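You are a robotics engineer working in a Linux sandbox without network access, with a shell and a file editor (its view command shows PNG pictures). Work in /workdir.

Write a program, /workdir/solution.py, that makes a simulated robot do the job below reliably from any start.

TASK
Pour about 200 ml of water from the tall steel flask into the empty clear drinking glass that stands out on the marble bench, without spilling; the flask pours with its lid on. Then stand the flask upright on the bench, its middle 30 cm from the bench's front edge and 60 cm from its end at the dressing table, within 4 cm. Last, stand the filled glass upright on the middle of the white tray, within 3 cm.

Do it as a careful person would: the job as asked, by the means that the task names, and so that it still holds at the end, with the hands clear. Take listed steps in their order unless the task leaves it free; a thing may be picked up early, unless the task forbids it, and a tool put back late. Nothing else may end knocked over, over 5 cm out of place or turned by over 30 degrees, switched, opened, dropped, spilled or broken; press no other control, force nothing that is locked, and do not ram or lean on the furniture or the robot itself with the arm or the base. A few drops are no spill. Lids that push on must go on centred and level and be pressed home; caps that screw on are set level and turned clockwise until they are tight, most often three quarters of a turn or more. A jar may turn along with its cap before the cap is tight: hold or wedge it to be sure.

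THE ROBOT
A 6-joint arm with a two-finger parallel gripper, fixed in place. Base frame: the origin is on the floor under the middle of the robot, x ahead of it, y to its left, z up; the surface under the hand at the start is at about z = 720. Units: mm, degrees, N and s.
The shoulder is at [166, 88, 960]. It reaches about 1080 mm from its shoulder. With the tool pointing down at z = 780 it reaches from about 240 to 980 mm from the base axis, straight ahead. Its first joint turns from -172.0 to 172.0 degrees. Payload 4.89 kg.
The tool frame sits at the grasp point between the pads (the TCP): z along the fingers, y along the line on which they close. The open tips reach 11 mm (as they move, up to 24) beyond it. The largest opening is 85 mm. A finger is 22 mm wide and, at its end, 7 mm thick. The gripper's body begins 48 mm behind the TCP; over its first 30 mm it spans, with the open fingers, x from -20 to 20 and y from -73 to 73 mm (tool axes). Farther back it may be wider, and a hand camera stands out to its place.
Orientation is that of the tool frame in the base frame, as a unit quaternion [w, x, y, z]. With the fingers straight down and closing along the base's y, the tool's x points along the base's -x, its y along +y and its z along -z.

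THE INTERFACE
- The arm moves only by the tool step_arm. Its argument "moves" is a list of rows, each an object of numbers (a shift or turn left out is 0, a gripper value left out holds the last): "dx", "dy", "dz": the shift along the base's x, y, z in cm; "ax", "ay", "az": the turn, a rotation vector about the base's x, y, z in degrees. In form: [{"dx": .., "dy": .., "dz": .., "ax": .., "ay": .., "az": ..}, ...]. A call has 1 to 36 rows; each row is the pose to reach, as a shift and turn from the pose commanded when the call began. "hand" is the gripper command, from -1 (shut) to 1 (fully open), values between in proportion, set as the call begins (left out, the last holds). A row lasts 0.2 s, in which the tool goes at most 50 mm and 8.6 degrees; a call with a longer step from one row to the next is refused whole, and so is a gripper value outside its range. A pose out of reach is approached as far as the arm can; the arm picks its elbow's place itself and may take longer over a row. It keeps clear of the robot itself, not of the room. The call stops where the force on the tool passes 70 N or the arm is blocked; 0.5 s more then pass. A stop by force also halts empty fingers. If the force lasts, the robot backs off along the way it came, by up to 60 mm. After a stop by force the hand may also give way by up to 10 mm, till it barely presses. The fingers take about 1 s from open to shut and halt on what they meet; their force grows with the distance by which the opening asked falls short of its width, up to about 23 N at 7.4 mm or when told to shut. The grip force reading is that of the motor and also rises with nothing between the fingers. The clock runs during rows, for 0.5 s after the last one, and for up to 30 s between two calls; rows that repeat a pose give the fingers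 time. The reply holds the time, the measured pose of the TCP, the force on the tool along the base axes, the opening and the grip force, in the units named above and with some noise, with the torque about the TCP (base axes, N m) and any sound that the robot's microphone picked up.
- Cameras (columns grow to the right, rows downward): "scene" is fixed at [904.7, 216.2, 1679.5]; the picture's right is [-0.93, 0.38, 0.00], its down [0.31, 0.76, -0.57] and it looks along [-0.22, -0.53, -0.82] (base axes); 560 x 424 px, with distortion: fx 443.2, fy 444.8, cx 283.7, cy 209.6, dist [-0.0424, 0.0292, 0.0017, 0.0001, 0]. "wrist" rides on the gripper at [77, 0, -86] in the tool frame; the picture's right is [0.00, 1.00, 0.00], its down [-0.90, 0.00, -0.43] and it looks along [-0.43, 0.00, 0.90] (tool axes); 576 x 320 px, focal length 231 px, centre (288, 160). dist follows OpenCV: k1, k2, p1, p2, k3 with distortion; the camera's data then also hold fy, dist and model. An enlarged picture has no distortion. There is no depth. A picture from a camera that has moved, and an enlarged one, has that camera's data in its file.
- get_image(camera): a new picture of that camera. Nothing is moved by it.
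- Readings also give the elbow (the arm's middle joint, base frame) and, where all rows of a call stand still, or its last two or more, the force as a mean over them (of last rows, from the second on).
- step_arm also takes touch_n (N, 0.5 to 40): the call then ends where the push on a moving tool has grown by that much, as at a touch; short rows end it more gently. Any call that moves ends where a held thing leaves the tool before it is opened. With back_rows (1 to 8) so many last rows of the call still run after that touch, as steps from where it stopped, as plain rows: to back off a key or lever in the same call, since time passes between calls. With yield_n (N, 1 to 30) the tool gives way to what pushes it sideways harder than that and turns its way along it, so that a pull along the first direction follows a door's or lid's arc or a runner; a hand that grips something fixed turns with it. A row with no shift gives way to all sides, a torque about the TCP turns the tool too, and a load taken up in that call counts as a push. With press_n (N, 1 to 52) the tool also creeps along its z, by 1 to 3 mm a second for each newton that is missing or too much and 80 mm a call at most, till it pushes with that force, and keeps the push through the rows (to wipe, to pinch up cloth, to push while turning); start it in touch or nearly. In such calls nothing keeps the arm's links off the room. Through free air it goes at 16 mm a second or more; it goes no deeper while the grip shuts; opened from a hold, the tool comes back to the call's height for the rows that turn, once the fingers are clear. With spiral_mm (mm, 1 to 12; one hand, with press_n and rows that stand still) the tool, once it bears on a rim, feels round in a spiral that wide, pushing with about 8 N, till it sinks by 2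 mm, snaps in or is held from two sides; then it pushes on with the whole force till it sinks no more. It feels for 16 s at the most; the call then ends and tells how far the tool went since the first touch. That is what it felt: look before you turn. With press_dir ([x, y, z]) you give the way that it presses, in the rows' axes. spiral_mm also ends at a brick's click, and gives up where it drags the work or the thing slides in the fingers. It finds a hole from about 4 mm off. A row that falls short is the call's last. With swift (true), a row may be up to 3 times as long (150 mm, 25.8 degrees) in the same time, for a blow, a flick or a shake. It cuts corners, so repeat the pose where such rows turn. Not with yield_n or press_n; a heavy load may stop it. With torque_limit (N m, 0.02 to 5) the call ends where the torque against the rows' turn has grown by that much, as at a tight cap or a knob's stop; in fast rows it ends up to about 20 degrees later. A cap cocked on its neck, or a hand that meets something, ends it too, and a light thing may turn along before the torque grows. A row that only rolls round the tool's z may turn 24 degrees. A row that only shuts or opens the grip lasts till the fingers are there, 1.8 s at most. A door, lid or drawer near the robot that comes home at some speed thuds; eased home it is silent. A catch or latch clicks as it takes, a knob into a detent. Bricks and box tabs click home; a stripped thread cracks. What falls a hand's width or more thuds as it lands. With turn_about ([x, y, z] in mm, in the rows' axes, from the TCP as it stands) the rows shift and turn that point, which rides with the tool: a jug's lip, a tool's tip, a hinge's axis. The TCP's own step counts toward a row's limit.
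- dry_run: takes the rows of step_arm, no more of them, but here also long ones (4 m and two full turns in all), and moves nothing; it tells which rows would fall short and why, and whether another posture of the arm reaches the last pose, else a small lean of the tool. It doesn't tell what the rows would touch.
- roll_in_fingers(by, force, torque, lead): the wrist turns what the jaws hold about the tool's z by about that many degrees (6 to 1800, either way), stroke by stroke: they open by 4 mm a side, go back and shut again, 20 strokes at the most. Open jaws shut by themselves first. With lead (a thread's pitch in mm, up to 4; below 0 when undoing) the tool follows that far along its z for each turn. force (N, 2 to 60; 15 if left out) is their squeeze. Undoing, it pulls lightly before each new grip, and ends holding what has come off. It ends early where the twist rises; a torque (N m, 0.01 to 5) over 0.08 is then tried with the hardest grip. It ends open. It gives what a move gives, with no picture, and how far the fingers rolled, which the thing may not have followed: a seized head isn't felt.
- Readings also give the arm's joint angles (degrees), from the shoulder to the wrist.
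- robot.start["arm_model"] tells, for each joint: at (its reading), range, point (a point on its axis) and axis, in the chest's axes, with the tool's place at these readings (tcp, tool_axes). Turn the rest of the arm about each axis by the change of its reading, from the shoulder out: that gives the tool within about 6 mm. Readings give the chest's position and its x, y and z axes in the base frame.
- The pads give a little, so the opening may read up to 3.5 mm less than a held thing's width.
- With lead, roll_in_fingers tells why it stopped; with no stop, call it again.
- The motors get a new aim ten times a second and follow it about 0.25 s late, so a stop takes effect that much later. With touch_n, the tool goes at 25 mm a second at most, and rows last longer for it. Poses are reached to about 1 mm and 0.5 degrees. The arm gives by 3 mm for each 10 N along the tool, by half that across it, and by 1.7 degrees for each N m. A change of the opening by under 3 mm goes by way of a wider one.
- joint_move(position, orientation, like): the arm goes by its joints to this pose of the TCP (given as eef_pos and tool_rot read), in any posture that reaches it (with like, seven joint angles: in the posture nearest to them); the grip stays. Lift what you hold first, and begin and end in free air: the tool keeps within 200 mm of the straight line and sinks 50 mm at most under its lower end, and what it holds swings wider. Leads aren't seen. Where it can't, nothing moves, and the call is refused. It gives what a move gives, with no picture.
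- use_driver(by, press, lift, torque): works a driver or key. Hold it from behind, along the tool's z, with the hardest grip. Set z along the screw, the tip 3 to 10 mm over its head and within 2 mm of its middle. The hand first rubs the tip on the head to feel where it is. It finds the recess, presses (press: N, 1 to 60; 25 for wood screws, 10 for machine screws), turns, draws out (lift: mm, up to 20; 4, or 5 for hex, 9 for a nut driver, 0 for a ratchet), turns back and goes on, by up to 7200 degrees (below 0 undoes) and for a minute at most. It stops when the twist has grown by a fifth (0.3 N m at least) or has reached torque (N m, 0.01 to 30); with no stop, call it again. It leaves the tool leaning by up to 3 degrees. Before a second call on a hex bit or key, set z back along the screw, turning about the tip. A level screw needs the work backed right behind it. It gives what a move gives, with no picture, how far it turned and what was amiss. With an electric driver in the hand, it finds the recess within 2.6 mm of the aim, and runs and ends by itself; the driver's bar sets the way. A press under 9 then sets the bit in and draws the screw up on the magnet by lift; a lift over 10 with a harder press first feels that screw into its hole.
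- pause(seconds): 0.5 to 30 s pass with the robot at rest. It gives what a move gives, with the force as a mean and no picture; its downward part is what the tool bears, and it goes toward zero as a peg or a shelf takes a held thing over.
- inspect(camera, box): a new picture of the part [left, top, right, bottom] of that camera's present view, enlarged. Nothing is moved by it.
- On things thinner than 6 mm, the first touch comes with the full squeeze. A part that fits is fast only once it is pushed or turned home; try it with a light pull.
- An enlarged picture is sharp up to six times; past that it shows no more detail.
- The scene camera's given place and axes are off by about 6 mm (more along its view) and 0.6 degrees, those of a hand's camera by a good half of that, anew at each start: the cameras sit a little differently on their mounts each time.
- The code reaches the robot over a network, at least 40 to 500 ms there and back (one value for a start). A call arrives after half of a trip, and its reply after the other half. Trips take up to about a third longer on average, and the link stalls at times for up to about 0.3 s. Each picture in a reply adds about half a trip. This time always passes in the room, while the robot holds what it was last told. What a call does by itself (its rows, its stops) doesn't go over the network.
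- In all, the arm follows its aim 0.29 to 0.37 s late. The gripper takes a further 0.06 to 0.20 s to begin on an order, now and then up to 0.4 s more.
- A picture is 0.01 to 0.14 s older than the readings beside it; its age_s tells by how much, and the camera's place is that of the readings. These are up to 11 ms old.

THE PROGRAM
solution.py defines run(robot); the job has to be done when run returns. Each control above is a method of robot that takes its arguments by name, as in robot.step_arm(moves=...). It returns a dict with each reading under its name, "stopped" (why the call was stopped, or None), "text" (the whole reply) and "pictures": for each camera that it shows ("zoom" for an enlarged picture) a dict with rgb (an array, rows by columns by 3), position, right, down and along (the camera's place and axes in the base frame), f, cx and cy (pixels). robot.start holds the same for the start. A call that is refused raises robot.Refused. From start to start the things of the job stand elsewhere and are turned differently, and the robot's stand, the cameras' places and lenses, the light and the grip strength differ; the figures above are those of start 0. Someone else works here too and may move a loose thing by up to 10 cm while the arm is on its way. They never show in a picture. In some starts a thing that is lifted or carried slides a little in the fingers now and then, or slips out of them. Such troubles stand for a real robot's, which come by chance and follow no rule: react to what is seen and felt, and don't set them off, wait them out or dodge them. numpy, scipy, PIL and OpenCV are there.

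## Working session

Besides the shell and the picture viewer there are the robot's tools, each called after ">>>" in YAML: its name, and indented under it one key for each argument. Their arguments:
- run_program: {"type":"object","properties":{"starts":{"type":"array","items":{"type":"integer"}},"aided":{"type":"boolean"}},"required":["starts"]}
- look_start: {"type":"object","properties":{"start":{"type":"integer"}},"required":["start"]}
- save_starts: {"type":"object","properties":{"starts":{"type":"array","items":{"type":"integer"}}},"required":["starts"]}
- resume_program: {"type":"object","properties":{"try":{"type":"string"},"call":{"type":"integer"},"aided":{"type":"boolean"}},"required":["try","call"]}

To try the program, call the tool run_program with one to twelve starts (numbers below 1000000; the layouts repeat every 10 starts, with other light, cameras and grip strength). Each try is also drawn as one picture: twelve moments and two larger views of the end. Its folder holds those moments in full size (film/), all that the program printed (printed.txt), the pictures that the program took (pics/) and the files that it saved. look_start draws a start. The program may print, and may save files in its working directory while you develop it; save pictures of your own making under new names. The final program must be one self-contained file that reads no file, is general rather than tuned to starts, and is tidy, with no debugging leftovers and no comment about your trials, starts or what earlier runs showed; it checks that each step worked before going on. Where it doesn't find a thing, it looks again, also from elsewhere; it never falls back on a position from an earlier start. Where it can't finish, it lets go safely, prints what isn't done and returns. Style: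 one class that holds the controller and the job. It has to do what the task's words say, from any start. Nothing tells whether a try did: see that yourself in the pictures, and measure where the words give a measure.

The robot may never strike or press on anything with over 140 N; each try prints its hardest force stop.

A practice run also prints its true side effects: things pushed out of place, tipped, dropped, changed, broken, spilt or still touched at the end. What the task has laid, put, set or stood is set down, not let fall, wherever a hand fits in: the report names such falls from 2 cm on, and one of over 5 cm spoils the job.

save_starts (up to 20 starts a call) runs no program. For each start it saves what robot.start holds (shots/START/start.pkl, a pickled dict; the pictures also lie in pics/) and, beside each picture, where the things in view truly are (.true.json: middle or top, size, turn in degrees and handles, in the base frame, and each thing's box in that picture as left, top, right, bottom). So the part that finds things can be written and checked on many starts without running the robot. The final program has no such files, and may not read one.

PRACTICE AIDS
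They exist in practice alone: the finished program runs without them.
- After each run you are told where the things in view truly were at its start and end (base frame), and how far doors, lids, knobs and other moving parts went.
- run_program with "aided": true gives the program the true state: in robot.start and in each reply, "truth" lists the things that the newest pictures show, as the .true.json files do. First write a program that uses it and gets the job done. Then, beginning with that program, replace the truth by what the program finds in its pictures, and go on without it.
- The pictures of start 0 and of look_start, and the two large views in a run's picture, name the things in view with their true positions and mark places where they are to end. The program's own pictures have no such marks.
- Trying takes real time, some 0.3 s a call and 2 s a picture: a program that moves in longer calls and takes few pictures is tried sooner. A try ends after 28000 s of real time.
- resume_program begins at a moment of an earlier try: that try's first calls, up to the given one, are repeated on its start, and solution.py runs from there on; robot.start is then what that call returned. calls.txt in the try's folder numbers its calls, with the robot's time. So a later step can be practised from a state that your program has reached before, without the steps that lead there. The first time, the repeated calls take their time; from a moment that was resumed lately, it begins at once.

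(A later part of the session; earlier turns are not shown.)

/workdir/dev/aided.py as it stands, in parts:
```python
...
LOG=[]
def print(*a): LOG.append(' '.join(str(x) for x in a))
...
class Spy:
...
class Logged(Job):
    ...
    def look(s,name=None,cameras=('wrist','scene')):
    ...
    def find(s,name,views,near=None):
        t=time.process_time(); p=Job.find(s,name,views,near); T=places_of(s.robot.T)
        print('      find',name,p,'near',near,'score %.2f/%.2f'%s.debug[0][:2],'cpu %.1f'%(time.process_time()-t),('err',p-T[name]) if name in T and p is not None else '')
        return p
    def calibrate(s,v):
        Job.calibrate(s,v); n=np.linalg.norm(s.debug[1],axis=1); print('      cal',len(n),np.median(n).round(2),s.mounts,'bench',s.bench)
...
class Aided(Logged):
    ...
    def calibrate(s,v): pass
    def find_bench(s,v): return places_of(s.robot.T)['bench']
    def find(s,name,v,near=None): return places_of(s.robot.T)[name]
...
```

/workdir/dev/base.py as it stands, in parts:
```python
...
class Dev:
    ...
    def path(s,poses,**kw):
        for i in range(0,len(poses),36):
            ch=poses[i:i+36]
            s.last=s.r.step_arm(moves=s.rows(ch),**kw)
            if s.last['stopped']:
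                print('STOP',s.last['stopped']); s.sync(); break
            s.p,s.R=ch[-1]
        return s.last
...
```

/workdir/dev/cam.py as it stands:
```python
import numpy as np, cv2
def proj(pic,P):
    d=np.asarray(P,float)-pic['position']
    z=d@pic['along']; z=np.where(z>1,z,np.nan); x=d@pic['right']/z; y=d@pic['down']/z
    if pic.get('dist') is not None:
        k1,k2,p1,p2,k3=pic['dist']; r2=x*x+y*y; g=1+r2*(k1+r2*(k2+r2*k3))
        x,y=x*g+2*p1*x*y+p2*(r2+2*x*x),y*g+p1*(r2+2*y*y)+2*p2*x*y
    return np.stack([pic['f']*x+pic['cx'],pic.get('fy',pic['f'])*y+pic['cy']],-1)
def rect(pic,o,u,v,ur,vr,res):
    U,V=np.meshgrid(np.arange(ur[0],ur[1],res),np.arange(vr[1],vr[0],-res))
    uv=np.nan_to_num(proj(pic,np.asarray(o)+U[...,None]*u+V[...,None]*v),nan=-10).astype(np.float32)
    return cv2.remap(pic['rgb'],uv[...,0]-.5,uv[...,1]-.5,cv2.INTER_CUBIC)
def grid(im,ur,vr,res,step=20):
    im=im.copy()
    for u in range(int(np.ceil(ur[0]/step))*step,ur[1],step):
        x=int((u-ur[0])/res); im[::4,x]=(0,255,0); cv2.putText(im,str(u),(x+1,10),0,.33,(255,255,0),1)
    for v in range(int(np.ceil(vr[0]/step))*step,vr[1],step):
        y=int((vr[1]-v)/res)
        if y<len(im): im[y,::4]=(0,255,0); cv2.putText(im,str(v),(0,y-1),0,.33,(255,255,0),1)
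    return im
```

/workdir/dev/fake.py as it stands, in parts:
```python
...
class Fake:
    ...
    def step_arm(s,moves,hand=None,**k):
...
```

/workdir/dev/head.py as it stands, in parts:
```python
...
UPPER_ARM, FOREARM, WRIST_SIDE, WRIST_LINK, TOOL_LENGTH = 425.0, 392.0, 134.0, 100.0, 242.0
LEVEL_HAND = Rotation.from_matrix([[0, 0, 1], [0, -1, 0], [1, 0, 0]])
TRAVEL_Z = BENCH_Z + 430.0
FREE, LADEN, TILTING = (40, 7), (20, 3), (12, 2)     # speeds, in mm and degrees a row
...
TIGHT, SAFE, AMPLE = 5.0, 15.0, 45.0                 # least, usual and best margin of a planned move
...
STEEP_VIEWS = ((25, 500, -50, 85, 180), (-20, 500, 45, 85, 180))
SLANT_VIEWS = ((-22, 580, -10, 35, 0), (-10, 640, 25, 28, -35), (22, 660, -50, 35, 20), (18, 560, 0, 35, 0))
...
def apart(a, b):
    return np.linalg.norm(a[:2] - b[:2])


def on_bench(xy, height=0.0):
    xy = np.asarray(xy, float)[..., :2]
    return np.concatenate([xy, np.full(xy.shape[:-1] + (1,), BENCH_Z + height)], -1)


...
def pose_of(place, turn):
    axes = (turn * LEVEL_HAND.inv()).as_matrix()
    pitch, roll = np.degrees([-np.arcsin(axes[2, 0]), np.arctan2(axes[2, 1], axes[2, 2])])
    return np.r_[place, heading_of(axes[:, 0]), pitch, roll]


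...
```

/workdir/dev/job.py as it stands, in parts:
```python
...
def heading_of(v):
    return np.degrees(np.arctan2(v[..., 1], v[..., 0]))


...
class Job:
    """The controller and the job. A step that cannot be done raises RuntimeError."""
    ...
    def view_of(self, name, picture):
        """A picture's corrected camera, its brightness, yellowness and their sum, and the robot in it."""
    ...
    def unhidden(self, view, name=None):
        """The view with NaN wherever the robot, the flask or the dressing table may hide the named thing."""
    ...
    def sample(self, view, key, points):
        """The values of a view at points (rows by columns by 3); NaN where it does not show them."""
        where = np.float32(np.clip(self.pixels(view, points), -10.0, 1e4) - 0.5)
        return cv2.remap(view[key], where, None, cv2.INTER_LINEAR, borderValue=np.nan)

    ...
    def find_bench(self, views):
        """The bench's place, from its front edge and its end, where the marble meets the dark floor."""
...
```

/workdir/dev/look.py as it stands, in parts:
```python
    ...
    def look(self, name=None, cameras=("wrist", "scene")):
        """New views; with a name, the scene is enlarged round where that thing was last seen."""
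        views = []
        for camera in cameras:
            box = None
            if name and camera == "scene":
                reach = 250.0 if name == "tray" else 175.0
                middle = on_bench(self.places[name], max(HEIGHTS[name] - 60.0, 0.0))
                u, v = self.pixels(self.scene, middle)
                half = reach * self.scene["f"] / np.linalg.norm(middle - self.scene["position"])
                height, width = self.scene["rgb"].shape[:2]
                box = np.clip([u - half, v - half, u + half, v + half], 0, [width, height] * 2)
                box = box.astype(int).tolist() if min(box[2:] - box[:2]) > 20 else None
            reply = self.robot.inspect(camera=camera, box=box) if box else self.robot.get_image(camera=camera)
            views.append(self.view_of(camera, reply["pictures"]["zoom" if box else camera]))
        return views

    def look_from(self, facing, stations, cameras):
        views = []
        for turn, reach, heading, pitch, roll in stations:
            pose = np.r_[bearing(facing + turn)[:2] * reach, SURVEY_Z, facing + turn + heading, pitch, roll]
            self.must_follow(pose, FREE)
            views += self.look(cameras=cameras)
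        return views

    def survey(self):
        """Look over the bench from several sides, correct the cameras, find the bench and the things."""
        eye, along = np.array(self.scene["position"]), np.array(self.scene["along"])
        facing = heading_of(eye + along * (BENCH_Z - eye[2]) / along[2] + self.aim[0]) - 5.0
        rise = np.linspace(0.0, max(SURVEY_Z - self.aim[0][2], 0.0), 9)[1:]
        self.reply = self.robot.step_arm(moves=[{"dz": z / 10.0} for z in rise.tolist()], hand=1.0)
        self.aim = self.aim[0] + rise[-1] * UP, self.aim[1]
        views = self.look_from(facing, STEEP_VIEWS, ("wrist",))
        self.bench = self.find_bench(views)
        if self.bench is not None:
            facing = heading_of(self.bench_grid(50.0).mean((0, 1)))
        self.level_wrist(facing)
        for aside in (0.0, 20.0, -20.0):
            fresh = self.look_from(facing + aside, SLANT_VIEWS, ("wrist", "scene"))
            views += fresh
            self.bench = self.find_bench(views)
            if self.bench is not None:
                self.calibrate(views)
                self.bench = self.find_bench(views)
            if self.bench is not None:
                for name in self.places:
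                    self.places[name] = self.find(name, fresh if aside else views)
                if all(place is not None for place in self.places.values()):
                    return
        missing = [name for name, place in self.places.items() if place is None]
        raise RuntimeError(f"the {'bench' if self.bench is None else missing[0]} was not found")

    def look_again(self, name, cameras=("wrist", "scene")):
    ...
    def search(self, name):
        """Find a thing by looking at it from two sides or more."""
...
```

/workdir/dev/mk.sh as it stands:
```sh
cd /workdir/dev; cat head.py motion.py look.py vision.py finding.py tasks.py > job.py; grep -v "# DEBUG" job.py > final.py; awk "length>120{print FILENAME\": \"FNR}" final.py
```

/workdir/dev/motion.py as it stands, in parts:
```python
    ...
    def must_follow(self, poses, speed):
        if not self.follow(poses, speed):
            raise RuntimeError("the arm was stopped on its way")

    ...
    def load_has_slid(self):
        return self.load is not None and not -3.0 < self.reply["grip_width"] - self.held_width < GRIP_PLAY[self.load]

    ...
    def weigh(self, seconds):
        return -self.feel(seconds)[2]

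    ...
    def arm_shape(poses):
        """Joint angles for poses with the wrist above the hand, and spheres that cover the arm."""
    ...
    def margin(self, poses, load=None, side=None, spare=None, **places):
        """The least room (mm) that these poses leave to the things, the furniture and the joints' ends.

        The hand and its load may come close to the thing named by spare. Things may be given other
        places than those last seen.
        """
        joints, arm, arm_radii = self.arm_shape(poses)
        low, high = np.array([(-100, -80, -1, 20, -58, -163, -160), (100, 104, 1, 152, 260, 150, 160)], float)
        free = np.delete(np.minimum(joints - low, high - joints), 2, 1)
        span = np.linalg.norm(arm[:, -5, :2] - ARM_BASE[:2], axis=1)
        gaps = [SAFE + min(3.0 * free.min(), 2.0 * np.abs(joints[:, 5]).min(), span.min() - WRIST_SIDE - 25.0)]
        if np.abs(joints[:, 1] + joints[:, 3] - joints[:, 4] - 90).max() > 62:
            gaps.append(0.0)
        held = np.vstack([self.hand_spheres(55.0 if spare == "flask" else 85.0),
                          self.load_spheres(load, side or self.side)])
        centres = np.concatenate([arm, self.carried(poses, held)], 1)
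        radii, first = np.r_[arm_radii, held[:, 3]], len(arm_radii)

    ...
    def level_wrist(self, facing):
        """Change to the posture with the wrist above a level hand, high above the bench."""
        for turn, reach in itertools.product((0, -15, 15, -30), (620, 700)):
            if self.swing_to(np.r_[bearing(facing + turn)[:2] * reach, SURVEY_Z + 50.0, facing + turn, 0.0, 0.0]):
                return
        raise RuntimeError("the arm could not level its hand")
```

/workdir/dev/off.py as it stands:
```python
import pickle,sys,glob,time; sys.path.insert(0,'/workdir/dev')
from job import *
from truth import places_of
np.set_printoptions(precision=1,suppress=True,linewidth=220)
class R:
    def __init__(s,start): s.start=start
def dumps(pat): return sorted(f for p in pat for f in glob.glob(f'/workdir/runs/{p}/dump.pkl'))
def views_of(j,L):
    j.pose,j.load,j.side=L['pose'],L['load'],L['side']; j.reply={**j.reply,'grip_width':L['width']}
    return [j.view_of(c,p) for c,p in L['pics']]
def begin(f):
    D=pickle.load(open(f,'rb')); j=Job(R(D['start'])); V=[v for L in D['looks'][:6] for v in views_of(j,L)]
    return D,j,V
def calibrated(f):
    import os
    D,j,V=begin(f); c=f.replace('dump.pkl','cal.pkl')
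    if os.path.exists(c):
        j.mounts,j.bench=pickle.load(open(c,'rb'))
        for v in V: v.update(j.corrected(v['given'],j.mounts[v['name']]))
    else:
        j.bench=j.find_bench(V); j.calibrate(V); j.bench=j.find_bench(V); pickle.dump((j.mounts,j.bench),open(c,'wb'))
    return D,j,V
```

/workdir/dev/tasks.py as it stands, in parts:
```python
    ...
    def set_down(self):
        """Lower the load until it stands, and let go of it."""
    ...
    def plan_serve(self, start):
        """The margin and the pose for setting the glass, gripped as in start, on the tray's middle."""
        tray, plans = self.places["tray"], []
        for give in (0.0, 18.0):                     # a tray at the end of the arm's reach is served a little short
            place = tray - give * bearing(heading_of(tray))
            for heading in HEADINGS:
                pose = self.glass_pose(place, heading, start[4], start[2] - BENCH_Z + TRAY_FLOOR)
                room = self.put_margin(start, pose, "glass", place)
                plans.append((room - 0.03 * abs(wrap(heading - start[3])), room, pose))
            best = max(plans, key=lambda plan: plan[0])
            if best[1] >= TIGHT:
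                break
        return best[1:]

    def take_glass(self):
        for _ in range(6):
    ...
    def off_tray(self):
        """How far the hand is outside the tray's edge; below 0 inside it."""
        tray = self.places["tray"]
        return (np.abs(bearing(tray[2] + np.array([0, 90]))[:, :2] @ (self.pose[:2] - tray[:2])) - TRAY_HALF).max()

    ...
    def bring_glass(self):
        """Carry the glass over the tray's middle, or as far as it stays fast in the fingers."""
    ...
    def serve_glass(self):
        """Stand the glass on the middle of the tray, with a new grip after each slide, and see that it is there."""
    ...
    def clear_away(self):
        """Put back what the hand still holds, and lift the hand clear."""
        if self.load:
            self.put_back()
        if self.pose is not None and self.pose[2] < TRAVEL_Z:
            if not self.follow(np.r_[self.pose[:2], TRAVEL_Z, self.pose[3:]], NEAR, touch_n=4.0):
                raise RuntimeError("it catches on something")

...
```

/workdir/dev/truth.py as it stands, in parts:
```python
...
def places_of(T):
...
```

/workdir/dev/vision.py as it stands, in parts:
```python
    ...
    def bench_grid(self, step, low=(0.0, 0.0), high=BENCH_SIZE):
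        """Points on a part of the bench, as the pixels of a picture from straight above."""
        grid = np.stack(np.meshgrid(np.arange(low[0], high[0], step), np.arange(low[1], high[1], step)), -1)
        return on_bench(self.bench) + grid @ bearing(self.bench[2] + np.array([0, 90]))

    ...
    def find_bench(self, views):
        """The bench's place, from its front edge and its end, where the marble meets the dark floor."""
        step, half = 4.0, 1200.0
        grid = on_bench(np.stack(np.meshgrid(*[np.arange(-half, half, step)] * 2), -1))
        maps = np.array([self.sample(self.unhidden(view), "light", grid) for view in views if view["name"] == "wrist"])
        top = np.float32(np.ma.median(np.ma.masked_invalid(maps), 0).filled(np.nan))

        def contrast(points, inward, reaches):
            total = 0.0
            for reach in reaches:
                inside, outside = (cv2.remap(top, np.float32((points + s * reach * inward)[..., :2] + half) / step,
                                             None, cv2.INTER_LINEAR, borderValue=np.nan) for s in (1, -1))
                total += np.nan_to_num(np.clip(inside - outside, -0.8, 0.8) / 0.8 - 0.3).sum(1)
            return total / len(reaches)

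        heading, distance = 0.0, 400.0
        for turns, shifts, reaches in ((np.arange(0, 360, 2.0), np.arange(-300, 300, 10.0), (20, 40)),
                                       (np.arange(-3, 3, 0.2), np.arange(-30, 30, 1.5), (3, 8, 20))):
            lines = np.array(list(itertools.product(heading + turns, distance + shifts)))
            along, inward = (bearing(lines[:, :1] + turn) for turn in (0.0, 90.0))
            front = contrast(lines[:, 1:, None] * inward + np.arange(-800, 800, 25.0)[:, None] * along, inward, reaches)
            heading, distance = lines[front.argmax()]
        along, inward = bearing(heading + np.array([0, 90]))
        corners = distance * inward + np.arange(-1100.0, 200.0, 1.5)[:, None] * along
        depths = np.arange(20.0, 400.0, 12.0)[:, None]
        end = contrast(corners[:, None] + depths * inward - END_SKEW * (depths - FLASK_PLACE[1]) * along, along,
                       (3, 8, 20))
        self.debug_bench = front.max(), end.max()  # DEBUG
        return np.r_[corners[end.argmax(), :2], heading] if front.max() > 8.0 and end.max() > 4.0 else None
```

View /workdir/runs/037_start75/film.png

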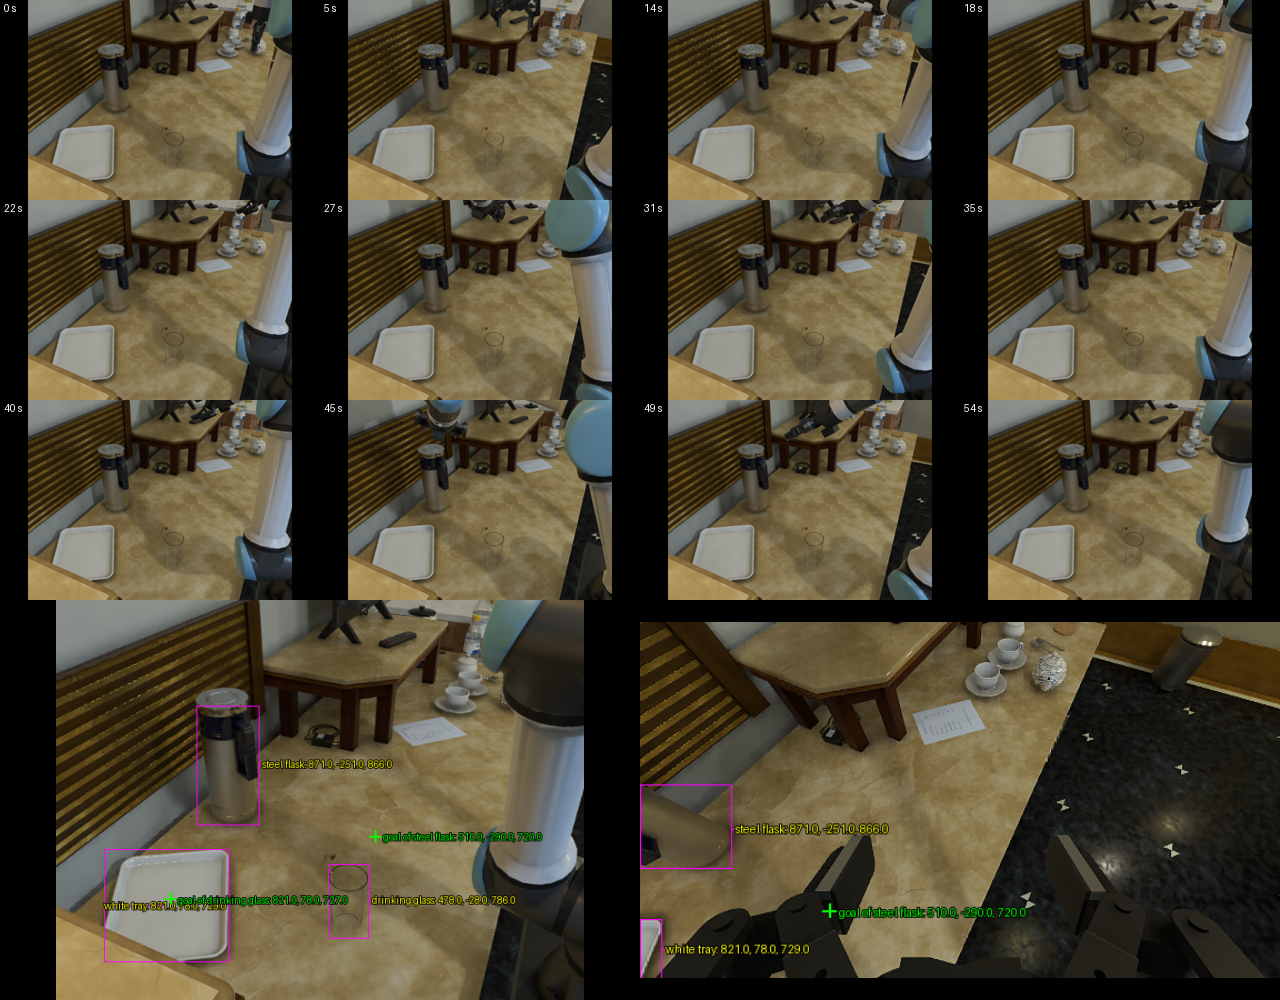

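```bash
cd /workdir/dev && cat base.py | head -90; cat t_sur.py; cat truth.py
```

```text
import numpy as np, pickle, cv2
from scipy.spatial.transform import Rotation as Rot
def q2R(q): return Rot.from_quat([q[1],q[2],q[3],q[0]]).as_matrix()
def R2q(R):
    q=Rot.from_matrix(R).as_quat(); return [float(q[3]),float(q[0]),float(q[1]),float(q[2])]
def unit(v): v=np.asarray(v,float); return v/np.linalg.norm(v)
def frame(z,xhint):
    z=unit(z); x=np.asarray(xhint,float); x=unit(x-z*(x@z)); return np.stack([x,np.cross(z,x),z],1)
def hd(a): a=np.radians(a); return np.array([np.cos(a),np.sin(a),0.])
UP=np.array([0,0,1.])
class Dev:
    def __init__(s,robot):
        s.r=robot; s.last=robot.start; s.sync(); s.n=0; s.log=[]
    def sync(s):
        s.p=np.array(s.last['eef_pos'],float); s.R=q2R(s.last['tool_rot'])
    def truth(s,rep=None):
        t=(rep or s.last).get('truth')
        if isinstance(t,dict): t=t['things']
        return {x['name']:x for x in t}
    def rows(s,poses):
        out=[]
        for p,R in poses:
            d=(p-s.p)/10; a=np.degrees(Rot.from_matrix(R@s.R.T).as_rotvec())
            out.append(dict(dx=d[0],dy=d[1],dz=d[2],ax=a[0],ay=a[1],az=a[2]))
        return [{k:float(v) for k,v in r.items()} for r in out]
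    def path(s,poses,**kw):
        for i in range(0,len(poses),36):
            ch=poses[i:i+36]
            s.last=s.r.step_arm(moves=s.rows(ch),**kw)
            if s.last['stopped']:
                print('STOP',s.last['stopped']); s.sync(); break
            s.p,s.R=ch[-1]
        return s.last
    def line(s,p,R=None,v=40,w=7):
        R=s.R if R is None else R; p=np.asarray(p,float)
        rv=Rot.from_matrix(R@s.R.T).as_rotvec()
        n=max(1,int(np.ceil(max(np.linalg.norm(p-s.p)/v,np.degrees(np.linalg.norm(rv))/w))))
        return [(s.p+(p-s.p)*k/n,Rot.from_rotvec(rv*k/n).as_matrix()@s.R) for k in range(1,n+1)]
    def go(s,p,R=None,v=40,w=7,**kw): return s.path(s.line(p,R,v,w),**kw)
    def hand(s,h,n=5): return s.path([(s.p,s.R)]*n,hand=h)
    def show(s,tag='',rep=None):
        r=rep or s.last
        print(tag,{k:r[k] for k in ('t','eef_pos','contact_force','moment','grip_width','grasp_force','joint angles') if k in r})
    def snap(s,cam,name,box=None):
        r=s.r.inspect(camera=cam,box=box) if box else s.r.get_image(camera=cam)
        pic=r['pictures']['zoom' if box else cam]
        pickle.dump(pic,open(name+'.pkl','wb')); cv2.imwrite(name+'.png',pic['rgb'][...,::-1])
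        return r
def next_exp():
    n=int(open('/workdir/dev/n.txt').read()); open('/workdir/dev/n.txt','w').write(str(n+1)); return n
def flask(d,tag=''):
    r=d.r.get_image(camera='scene'); T=d.truth(r); f=T.get('steel flask')
    if f is None: print('   no flask'); return T
    lid=T.get('flask lid',{}).get('centre'); print('   flask',tag,f['centre'],f['yaw'],'tilt',f['tilt'],'handle',f['handles'],'lid',lid); return T
def axis_of(T):
    f=T['steel flask']; u=hd(f['yaw']); c=np.array(f['centre'])-u*15.3; c[2]=720; return c,u
def brief(tag,r):
    F=r.get('mean force',r['contact_force'])
    print(tag,'p',r['eef_pos'],'F',F,'M',r['moment'],'w',r['grip_width'],'g',r['grasp_force'],r.get('stopped') or '')
from cam import proj
def zoom(d,name,p,half=60):
    c=proj(d.r.start['pictures']['scene'],p); b=[max(0,int(c[0]-half)),max(0,int(c[1]-half*.75)),min(560,int(c[0]+half)),min(424,int(c[1]+half*.75))]
    return d.snap('scene',name,b)
def flask_pose(T):
    f=T['steel flask']; C=np.array(f['centre']); H=np.array(f['handles'][0])
    if 'flask lid' not in T: return None
    L=np.array(T['flask lid']['centre'])
    M=np.array([[15.3,0,146],[99.5,0,213],[0,0,292.]]); W=np.array([C,H,L])
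    R=Rot.align_vectors(W-W.mean(0),M-M.mean(0))[0].as_matrix(); return W.mean(0)-R@M.mean(0),R
def inhand(d,tag,rep=None):
    T=d.truth(d.r.get_image(camera='scene')); r=rep or d.last
    try: o,R=flask_pose(T)
    except Exception: print(tag,'no truth'); return
    p=np.array(r['eef_pos']); Rt=q2R(r['tool_rot']); tip=o+R@[-75,0,291]
    print(tag,'tilt %.1f'%np.degrees(np.arccos(R[2,2])),'tip(tool)',Rt.T@(tip-p),'tcp(flask)',R.T@(p-o),'axis(tool)',np.degrees(Rt.T@R[:,2]),'tip',tip)
def rotv(v,deg): return Rot.from_rotvec(unit(v)*np.radians(deg)).as_matrix()
import json
def load_shot(i):
    s=pickle.load(open(f'/workdir/shots/{i}/start.pkl','rb')); T={}
    for c in ('scene','wrist'):
        for t in json.load(open(f'/workdir/shots/{i}/pics/000_{c}.true.json'))['things']: T[t['name']]=t
    return s,T
def bench_of(T):
    b=T['marble bench']; x=hd(b['yaw']); y=np.cross(UP,x); return np.array(b['top'])-605*x-390*y,x,y
from off import *
def err(n,p,T):
    if p is None: return None
    e=p-T; e[2]=0 if n=='glass' else wrap(e[2]) if n=='flask' else wrap(2*e[2])/2
    return e
if __name__=='__main__':
  for f in dumps(sys.argv[1:]):
    D,j,V=calibrated(f); T=places_of(D['looks'][5]['T']); s=f.split('/')[3]
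    for n in j.places:
        t=time.time(); j.places[n]=p=j.find(n,V); res=[(a,c) for a,b,c in j.debug]; ev=None,[j.debug[0][1]]
        other=[r[0] for r in res if apart(r[1],T[n])>15]
        s+=f" | {n} {err(n,p,T[n])} s{res[0][0]:.2f}/{ev[1][0]:.1f} alt {max(other,default=-9):.2f} {time.time()-t:.1f}s"
    print(s)
import numpy as np
from base import hd, axis_of, bench_of
def places_of(T):
    out={}
    if 'steel flask' in T:
        c,u=axis_of(T); out['flask']=np.r_[c[:2],T['steel flask']['yaw']]
    if 'drinking glass' in T: out['glass']=np.r_[T['drinking glass']['centre'][:2],0.]
    if 'white tray' in T:
        t=T['white tray']; out['tray']=np.r_[t['centre'][:2],t['yaw']+(90 if t['size'][0]<t['size'][1] else 0)]
    if 'marble bench' in T:
        o,x,y=bench_of(T); out['bench']=np.r_[o[:2],T['marble bench']['yaw']]
    return out
```

```bash
cd /workdir/dev && cat off.py; cat > t_bench.py <<'E'
from off import *
import job
for f in dumps(sys.argv[1:]):
    D=pickle.load(open(f,'rb')); L=[l for l in D['looks'] if l['name'] is None]
    T=places_of(D['looks'][5]['T']) if D['looks'][5]['T'] else {}
    class R: start=D['start']
    j=Job(R); V=[]; s=f.split('/')[3]
    for k,l in enumerate(D['looks'][:14]):
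        if l['name'] is not None: break
        j.pose=l['pose']
        V+=[j.view_of(c,p) for c,p in l['pics']]
        if k in (1,5,9,13):
            b=j.bench=j.find_bench(V); s+=f" | {k}: {None if b is None else b.round()} {np.round(j.debug_bench,1)}"
    print(s,'true',T.get('bench'),'facing0 %.0f'%(heading_of(D['looks'][0]['pose'])-25))
E
python3 t_bench.py '037_*' '020_*' '021_*'
```

```text
import pickle,sys,glob,time; sys.path.insert(0,'/workdir/dev')
from job import *
from truth import places_of
np.set_printoptions(precision=1,suppress=True,linewidth=220)
class R:
    def __init__(s,start): s.start=start
def dumps(pat): return sorted(f for p in pat for f in glob.glob(f'/workdir/runs/{p}/dump.pkl'))
def views_of(j,L):
    j.pose,j.load,j.side=L['pose'],L['load'],L['side']; j.reply={**j.reply,'grip_width':L['width']}
    return [j.view_of(c,p) for c,p in L['pics']]
def begin(f):
    D=pickle.load(open(f,'rb')); j=Job(R(D['start'])); V=[v for L in D['looks'][:6] for v in views_of(j,L)]
    return D,j,V
def calibrated(f):
    import os
    D,j,V=begin(f); c=f.replace('dump.pkl','cal.pkl')
    if os.path.exists(c):
        j.mounts,j.bench=pickle.load(open(c,'rb'))
        for v in V: v.update(j.corrected(v['given'],j.mounts[v['name']]))
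    else:
        j.bench=j.find_bench(V); j.calibrate(V); j.bench=j.find_bench(V); pickle.dump((j.mounts,j.bench),open(c,'wb'))
    return D,j,V
020_start40 | 1: [760. 251. 225.] [20.6 18.9] | 5: [757. 250. 225.] [23.3 19.9] true None facing0 -6
020_start41 | 1: [710. 145. 226.] [37.7 17.5] | 5: [710. 145. 226.] [36.2 20.9] true None facing0 -52
020_start42 | 1: [684. 247. 225.] [34.5 19.9] | 5: [682. 250. 225.] [33.7 21.5] true None facing0 -45
020_start43 | 1: [759. 179. 225.] [18.3 16.9] | 5: [756. 182. 225.] [22.3 19.8] true None facing0 -2
020_start44 | 1: [308. 208. 270.] [25.8 20.2] | 5: [309. 206. 270.] [23.1 20.1] true None facing0 -15
020_start45 | 1: [213. 307. 270.] [22.9 21.9] | 5: [211. 307. 270.] [23.1 21.7] true None facing0 -13
020_start46 | 1: [764. 258. 225.] [38.  11.5] | 5: [762. 252. 225.] [36.6 16.7] true None facing0 -52
020_start47 | 1: [253. 357. 270.] [29.6 20.1] | 5: [253. 357. 270.] [29.9 20.1] true None facing0 -14
020_start48 | 1: [730. 141. 225.] [38.3 13.9] | 5: [727. 144. 225.] [36.8 15.1] true None facing0 -53
020_start49 | 1: [136. 296. 315.] [23.5 21.3] | 5: [136. 296. 315.] [23.2 21.2] true None facing0 18
021_start50 | 1: [753. 253. 225.] [39.9 16.8] | 5: [753. 258. 225.] [37.8 19.6] true [ 757.   247.6 -135. ] facing0 -48
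021_start51 | 1: [721. 149. 225.] [24.6 15.9] | 5: [720. 148. 225.] [29.3 17.9] true [ 721.   141.6 -135. ] facing0 -29
021_start52 | 1: [691. 243. 224.] [30.7 18.9] | 5: [691. 244. 225.] [30.6 21.4] true [ 686.   247.6 -135. ] facing0 -39
021_start53 | 1: [764. 175. 225.] [38.8 15.4] | 5: [763. 171. 225.] [36.8 18.3] true [ 757.   176.6 -135. ] facing0 -53
021_start54 | 1: [309. 216. 270.] [24.6 17.7] | 5: [310. 217. 270.] [24.1 18.6] true [310. 210. -90.] facing0 -14
021_start55 | 1: [204. 313. 271.] [15.7 17.9] | 5: [209. 315. 270.] [16.4 19.6] true [210. 310. -90.] facing0 -1
021_start56 | 1: [756. 244. 225.] [32.3 17.2] | 5: [756. 246. 225.] [32.8 21. ] true [ 757.   247.6 -135. ] facing0 -36
021_start57 | 1: [260. 360. 270.] [18.2 19.8] | 5: [261. 360. 270.] [20.2 19.8] true [260. 360. -90.] facing0 5
021_start58 | 1: [726. 138. 224.] [22.  13.8] | 5: [721. 143. 225.] [23.8 16. ] true [ 721.   141.6 -135. ] facing0 -27
021_start59 | 1: [139. 298. 315.] [21.8 18.4] | 5: [139. 296. 315.] [22.7 19. ] true [141.4 297.  -45. ] facing0 11
037_start21 | 1: [724. 150. 225.] [24.6 15.6] | 5: [724. 145. 225.] [28.7 16.9] true [ 721.   141.6 -135. ] facing0 -29
037_start32 | 1: [689. 238. 225.] [29.7 20.7] | 5: [691. 240. 225.] [29.5 20.8] true [ 686.   247.6 -135. ] facing0 -39
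037_start58 | 1: [726. 138. 224.] [22.  13.7] | 5: [721. 143. 225.] [23.8 15.9] true [ 721.   141.6 -135. ] facing0 -27
037_start61 | 1: [721. 143. 225.] [25.7 17.4] | 5: [722. 146. 225.] [27.2 21.2] true [ 721.   141.6 -135. ] facing0 -32
037_start73 | 1: [751. 179. 225.] [37.7 14.8] | 5: [754. 180. 225.] [35.6 17.8] true [ 757.   176.6 -135. ] facing0 -53
037_start75 | 1: None [15.5  0. ] | 5: None [17.6  0. ] | 9: None [17.6  0. ] true [210. 310. -90.] facing0 -43
```

```bash
cd /workdir/dev && cat > t_top.py <<'E'
from off import *
ims=[]
for f in dumps(sys.argv[1:]):
    D=pickle.load(open(f,'rb')); j=Job(R(D['start']))
    for n in (2,6):
        views=[v for L in D['looks'][:n] for v in views_of(j,L)]
        step, half = 4.0, 1200.0
        grid = on_bench(np.stack(np.meshgrid(*[np.arange(-half, half, step)] * 2), -1))
        maps = np.array([j.sample(j.unhidden(view), "light", grid) for view in views if view["name"] == "wrist"])
        top = np.float32(np.ma.median(np.ma.masked_invalid(maps), 0).filled(np.nan))
        im=cv2.cvtColor(np.uint8(np.nan_to_num(np.exp(top))*1.4),cv2.COLOR_GRAY2BGR); im[np.isnan(top)]=(80,0,0)
        cv2.circle(im,(300,300),5,(0,0,255)); ims.append(im[::-1])
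    print(D['start']['eef_pos'],j.scene['position'],j.scene['along'])
cv2.imwrite('/tmp/top.png',np.hstack(ims))
E
python3 t_top.py 037_start75
```

```text
[294.9, -388.4, 1109.7] [ 242.7  602.6 1488.9] [ 0.3 -0.7 -0.6]
```

View /tmp/top.png

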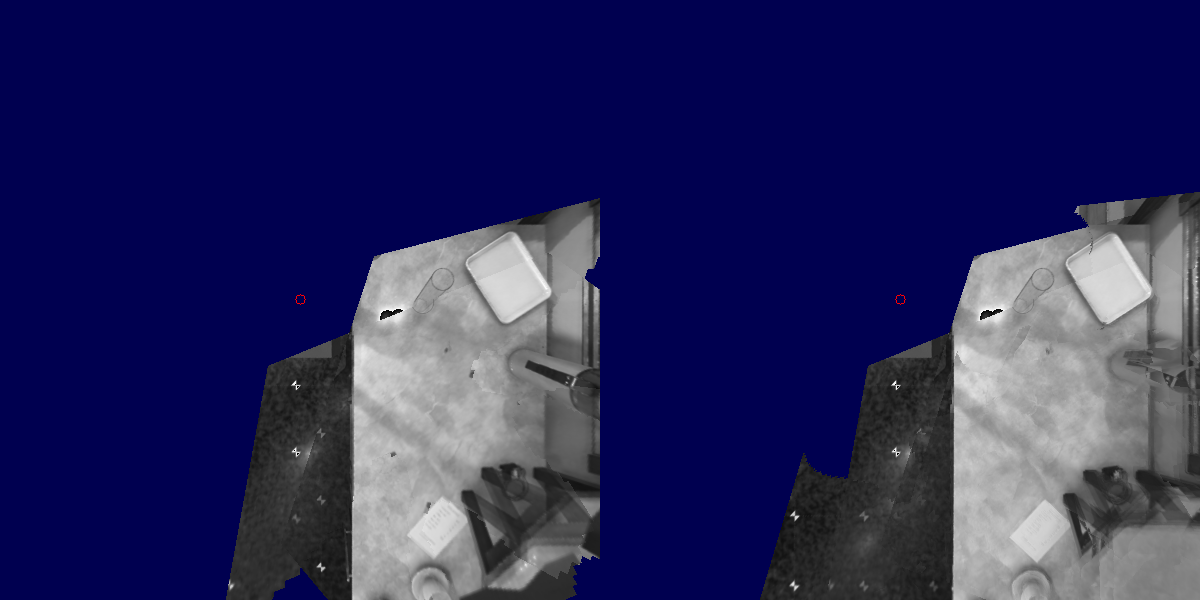

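```bash
cd /workdir/dev && python3 - <<'E'
def sub(fn,a,b):
    s=open(fn).read(); assert s.count(a)==1,(fn,a,s.count(a)); open(fn,'w').write(s.replace(a,b))
sub('look.py','''            self.must_follow(pose, FREE)
            views += self.look(cameras=cameras)
''','''            if abs(self.arm_shape(pose)[0][0, 0]) < JOINT_LIMITS[1, 0]:
                self.must_follow(pose, FREE)
                views += self.look(cameras=cameras)
''')
sub('look.py','''        views = self.look_from(facing, STEEP_VIEWS, ("wrist",))
        self.bench = self.find_bench(views)
        if self.bench is not None:
            facing = heading_of(self.bench_grid(50.0).mean((0, 1)))
        self.level_wrist(facing)
        for aside in (0.0, 20.0, -20.0):
            fresh = self.look_from(facing + aside, SLANT_VIEWS, ("wrist", "scene"))
            views += fresh
            self.bench = self.find_bench(views)
            if self.bench is not None:
                self.calibrate(views)
                self.bench = self.find_bench(views)
            if self.bench is not None:
                for name in self.places:
                    self.places[name] = self.find(name, fresh if aside else views)
                if all(place is not None for place in self.places.values()):
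                    return
        missing = [name for name, place in self.places.items() if place is None]
        raise RuntimeError(f"the {'bench' if self.bench is None else missing[0]} was not found")
''','''        views = []
        for aside in (0.0, 30.0, 60.0, 15.0, -30.0):
            views += self.look_from(facing + aside, STEEP_VIEWS, ("wrist",))
            if views and self.find_bench(views):
                break
        else:
            raise RuntimeError("the bench was not found")
        facing = heading_of(self.bench_grid(50.0).mean((0, 1)))
        self.level_wrist(facing)
        for aside in (0.0, 20.0, -20.0):
            fresh = self.look_from(facing + aside, SLANT_VIEWS, ("wrist", "scene"))
            views += fresh
            self.calibrate(views)
            self.find_bench(views)
            for name in self.places:
                self.places[name] = self.find(name, fresh if aside else views)
            missing = [name for name, place in self.places.items() if place is None]
            if not missing:
                return
        raise RuntimeError(f"the {missing[0]} was not found")
''')
sub('vision.py','''"""The bench's place, from its front edge and its end, where the marble meets the dark floor."""''',
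'''"""Place the bench by its front edge and its end, where the marble meets the dark floor. False if unseen."""''')
sub('vision.py','''        return np.r_[corners[end.argmax(), :2], heading] if front.max() > 8.0 and end.max() > 4.0 else None
''','''        seen = front.max() > 12.0 and end.max() > 10.0
        if seen:
            self.bench = np.r_[corners[end.argmax(), :2], heading]
        return seen
''')
sub('motion.py','''        low, high = np.array([(-100, -80, -1, 20, -58, -163, -160), (100, 104, 1, 152, 260, 150, 160)], float)
        free = np.delete(np.minimum(joints - low, high - joints), 2, 1)
''','''        free = np.delete(np.minimum(joints - JOINT_LIMITS[0], JOINT_LIMITS[1] - joints), 2, 1)
''')
sub('head.py','''LEVEL_HAND =''','''JOINT_LIMITS = np.array([(-100, -80, 0, 20, -58, -163, -160), (100, 104, 0, 152, 260, 150, 160)], float)
LEVEL_HAND =''')
sub('tasks.py','''            if best[1] >= TIGHT:
                break
        return best[1:]

    def take_glass''','''            if best[1] >= TIGHT:
                break
        return min(best[1], TIGHT) if give else best[1], best[2]

    def take_glass''')
sub('aided.py','''    def find_bench(s,v): return places_of(s.robot.T)['bench']''','''    def find_bench(s,v): s.bench=places_of(s.robot.T)['bench']; return True''')
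sub('off.py','''j.bench=j.find_bench(V); j.calibrate(V); j.bench=j.find_bench(V);''','''j.find_bench(V); j.calibrate(V); j.find_bench(V);''')
E
grep -n find_bench fake.py; sh mk.sh
cat > slip.py <<'E'
from aided import *
class Slip(Aided):
    at=[]
    def move_glass(s,pose):
        if s.at and s.off_tray()<s.at[0]:
            s.at.pop(0); print('!! SLIP at',s.off_tray())
            s.robot.step_arm(moves=[{"dx":0.}],hand=(s.held_width+4.5)/42.5-1)
            s.reply=s.robot.step_arm(moves=[{"dx":0.}]*2,hand=-1)
            s.look('glass',('wrist',))
            if s.load_has_slid() or s.weigh(1)<2: return False
        return Aided.move_glass(s,pose)
def resume(robot,at):
    sp=Spy(robot); pic=sp.get_image(camera='scene')['pictures']['scene']; sp.get_image(camera='wrist')
    sp.start.setdefault('pictures',{})['scene']=pic
    j=Slip(sp); j.at=at; P=places_of(sp.T); j.bench=np.r_[721.,141.6,225]; j.places={k:P[k] for k in j.places}
    j.pose=pose_of(*j.aim); j.pose[3:]=round(j.pose[3],-1),15,0; j.taken_at=np.r_[697.5,-144,784,j.pose[3:]]
    j.load,j.held_width,j.held_weight='glass',63.9,4.15
    try:
        j.bring_glass(); j.places['glass']=np.r_[j.pose[:2],0]; j.set_down(); j.search('glass')
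        if apart(j.places['glass'],j.places['tray'])>24: j.serve_glass()
        j.clear_away()
    finally:
        open('log.txt','w').write('\n'.join(LOG))
        builtins.print('\n'.join(l[:170] for l in LOG if '!!' in l or 'STOP' in l or '<< carry' in l or '<< take' in l or ('look glass' in l and not l.endswith(' 0'))))
E
cat > ../solution.py <<'E'
import sys; sys.path.insert(0,'/workdir/dev')
import slip
def run(robot): slip.resume(robot,[60,40,25,12])
E
```

```text
34:    def find_bench(s,v): return s.robot.P['bench']
```

>>> resume_program:
  try: "024_start61"
  call: 147
  aided: true

```text
start 61: the program ran to its end; ended at 747 s after 173 calls; force stops 0; side effects: none; picture: runs/038_start61/film.png
truly, at the start (base frame, mm): steel flask middle [605.0, -434.0, 866.0], turned 165.0 degrees; drinking glass middle [698.0, -145.0, 786.0], turned 58.0 degrees; marble bench top [569.0, -562.0, 720.0], turned -135.0 degrees; white tray middle [879.0, -300.0, 729.0], turned -134.0 degrees; flask lid middle [620.0, -438.0, 1012.0], turned 165.0 degrees
truly, at the end (base frame, mm): steel flask middle [501.0, -505.0, 866.0], turned -138.0 degrees; drinking glass middle [880.0, -298.0, 790.0], turned 25.0 degrees; marble bench top [569.0, -562.0, 720.0], turned -135.0 degrees; white tray middle [879.0, -300.0, 729.0], turned -134.0 degrees; flask lid middle [512.0, -494.0, 1012.0], turned -138.0 degrees
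!! SLIP at 58.67748418354469
<< carry_glass False
<< take True
!! SLIP at 24.21880400588904
!! SLIP at 24.21880400588904
<< carry_glass False
#59 t541 step_arm 19 {'touch_n': np.float64(2.424)} p [719.7, -164.0, 825.0] F [-0.1, 0.3, -3.8] M [0.0, -0.02, 0.03] w 67.8 q5 -125 q6 11 STOP stopped in row 8: the forc
<< take True
!! SLIP at 9.35742571175058
      look glass: flask [ 512.4 -494.8 -138. ] tilt 0 glass [751.0, -195.0, 803.0] 7
<< carry_glass False
#110 t634 step_arm 33 {'touch_n': np.float64(2.382)} p [817.6, -248.4, 805.7] F [0.5, -0.1, -4.1] M [-0.03, -0.02, -0.02] w 66.3 q5 -87 q6 -1 STOP stopped in row 14: the 
<< take True
<< carry_glass True
#154 t716 step_arm 27 {'touch_n': np.float64(2.6039999999999996)} p [879.5, -298.8, 785.4] F [-0.1, -0.5, -2.8] M [0.02, 0.01, -0.02] w 63.1 q5 -91 q6 0 STOP stopped in r
```

```bash
cd /workdir; grep -A16 "SLIP at 9.3" runs/038_start61/log.txt | cut -c1-175; sed -i 's/    def find_bench(s,v): return s.robot.P\[.bench.\]/    def find_bench(s,v): s.bench=s.robot.P["bench"]; return True/' dev/fake.py; sed -i 's/\[60,40,25,12\]/[18,-5,-22,-35]/' solution.py; cat solution.py
```

```text
!! SLIP at 9.35742571175058
#100 t617 step_arm 1 {'hand': 0.6164705882352941} p [756.3, -195.7, 816.4] F [0.12, 0.63, -1.29] M [0.0, 0.01, 0.0] w 69.2 q5 -84 q6 -2  
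#101 t619 step_arm 2 {'hand': -1} p [755.9, -196.3, 816.4] F [0.12, 0.1, 0.2] M [-0.01, -0.04, 0.0] w 66.3 q5 -84 q6 -2  
      look glass: flask [ 512.4 -494.8 -138. ] tilt 0 glass [751.0, -195.0, 803.0] 7
#103 t621 step_arm 7 {'hand': -1.0} p [755.9, -196.3, 816.4] F [-0.34, 0.18, 0.15] M [0.0, -0.02, -0.02] w 66.3 q5 -84 q6 -2  
<< glass_can_stand False
#104 t622 step_arm 3  p [756.0, -195.2, 823.6] F [0.0, 0.3, -3.9] M [0.01, -0.02, -0.01] w 66.3 q5 -84 q6 -2  
<< glass_can_stand False
#105 t624 step_arm 4 {'touch_n': 2.0} p [770.7, -207.8, 823.1] F [0.0, 0.0, -3.9] M [0.0, -0.01, -0.01] w 66.3 q5 -85 q6 -2  
<< glass_can_stand False
#106 t626 step_arm 6 {'touch_n': 2.0} p [790.0, -224.9, 823.6] F [0.1, 0.2, -3.6] M [-0.01, -0.06, -0.01] w 66.3 q5 -86 q6 -1  
<< glass_can_stand False
#107 t628 step_arm 4 {'touch_n': 2.0} p [805.9, -236.1, 823.7] F [0.0, -0.6, -4.0] M [0.0, -0.03, 0.04] w 66.3 q5 -87 q6 -1  
<< glass_can_stand False
#108 t629 step_arm 4 {'touch_n': 2.0} p [818.1, -248.9, 823.2] F [0.9, -0.3, -4.8] M [-0.04, -0.03, 0.0] w 66.3 q5 -87 q6 -1  
<< glass_can_stand True
<< carry_glass False
import sys; sys.path.insert(0,'/workdir/dev')
import slip
def run(robot): slip.resume(robot,[18,-5,-22,-35])
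```

>>> resume_program:
  try: "024_start61"
  call: 147
  aided: true

```text
start 61: the program crashed; ended at 903 s after 244 calls; force stops 0; side effects: glass tipped; spilled 35 ml or g; something was spilt; picture: runs/039_start61/film.png
truly, at the start (base frame, mm): steel flask middle [605.0, -434.0, 866.0], turned 165.0 degrees; drinking glass middle [698.0, -145.0, 786.0], turned 58.0 degrees; marble bench top [569.0, -562.0, 720.0], turned -135.0 degrees; white tray middle [879.0, -300.0, 729.0], turned -134.0 degrees; flask lid middle [620.0, -438.0, 1012.0], turned 165.0 degrees
truly, at the end (base frame, mm): steel flask middle [501.0, -505.0, 866.0], turned -138.0 degrees; drinking glass middle [877.0, -338.0, 756.0], turned 67.0 degrees; marble bench top [569.0, -562.0, 720.0], turned -135.0 degrees; white tray middle [877.0, -299.0, 729.0], turned -134.0 degrees; flask lid middle [512.0, -494.0, 1012.0], turned -138.0 degrees
ass: flask [ 512.4 -494.8 -138. ] tilt 0 glass [872.0, -251.0, 756.0] 87
#156 t730 step_arm 27 {'touch_n': np.float64(1.296)} p [871.7, -250.5, 813.1] F [0.1, -0.3, -0.6] M [-0.01, 0.04, -0.01] w 47.5 q5 -82 q6 -2 STOP stopped in row 5: the fo
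      look glass: flask [ 512.4 -494.8 -138. ] tilt 0 glass [859.0, -323.0, 756.0] 87
      look glass: flask [ 512.4 -494.8 -138. ] tilt 0 glass [859.0, -323.0, 756.0] 87
<< take False
      look glass: flask [ 512.4 -494.8 -138. ] tilt 0 glass [859.0, -323.0, 756.0] 87
      look glass: flask [ 512.4 -494.8 -138. ] tilt 0 glass [859.0, -323.0, 756.0] 87
      look glass: flask [ 512.4 -494.8 -138. ] tilt 0 glass [859.0, -323.0, 756.0] 87
#188 t796 step_arm 27 {'touch_n': np.float64(1.236)} p [859.0, -323.5, 806.5] F [0.5, -0.4, -2.4] M [0.04, 0.02, -0.02] w 55.0 q5 -89 q6 -0 STOP stopped in row 8: the for
      look glass: flask [ 512.4 -494.8 -138. ] tilt 0 glass [865.0, -329.0, 756.0] 87
      look glass: flask [ 512.4 -494.8 -138. ] tilt 0 glass [865.0, -329.0, 756.0] 87
<< take False
      look glass: flask [ 512.4 -494.8 -138. ] tilt 0 glass [865.0, -329.0, 756.0] 87
      look glass: flask [ 512.4 -494.8 -138. ] tilt 0 glass [865.0, -329.0, 756.0] 87
      look glass: flask [ 512.4 -494.8 -138. ] tilt 0 glass [865.0, -329.0, 756.0] 87
#227 t872 step_arm 27 {'touch_n': np.float64(1.122)} p [865.8, -328.1, 809.5] F [0.7, 0.5, -1.0] M [0.07, 0.02, -0.02] w 54.7 q5 -89 q6 -0 STOP stopped in row 6: the forc
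      look glass: flask [ 512.4 -494.8 -138. ] tilt 0 glass [877.0, -338.0, 756.0] 87
      look glass: flask [ 512.4 -494.8 -138. ] tilt 0 glass [877.0, -338.0, 756.0] 87
<< take False
Traceback (most recent call last):
  File "solution.py", line 3, in run
    def run(robot): slip.resume(robot,[18,-5,-22,-35])
                    ~~~~~~~~~~~^^^^^^^^^^^^^^^^^^^^^^^
  File "/workdir/dev/slip.py", line 20, in resume
    if apart(j.places['glass'],j.places['tray'])>24: j.serve_glass()
                                                     ~~~~~~~~~~~~~^^
  File "/workdir/dev/job.py", line 1144, in serve_glass
    self.take_glass()
    ~~~~~~~~~~~~~~~^^
  File "/workdir/dev/job.py", line 1083, in take_glass
    raise RuntimeError("the glass could not be taken")
RuntimeError: the glass could not be taken
```

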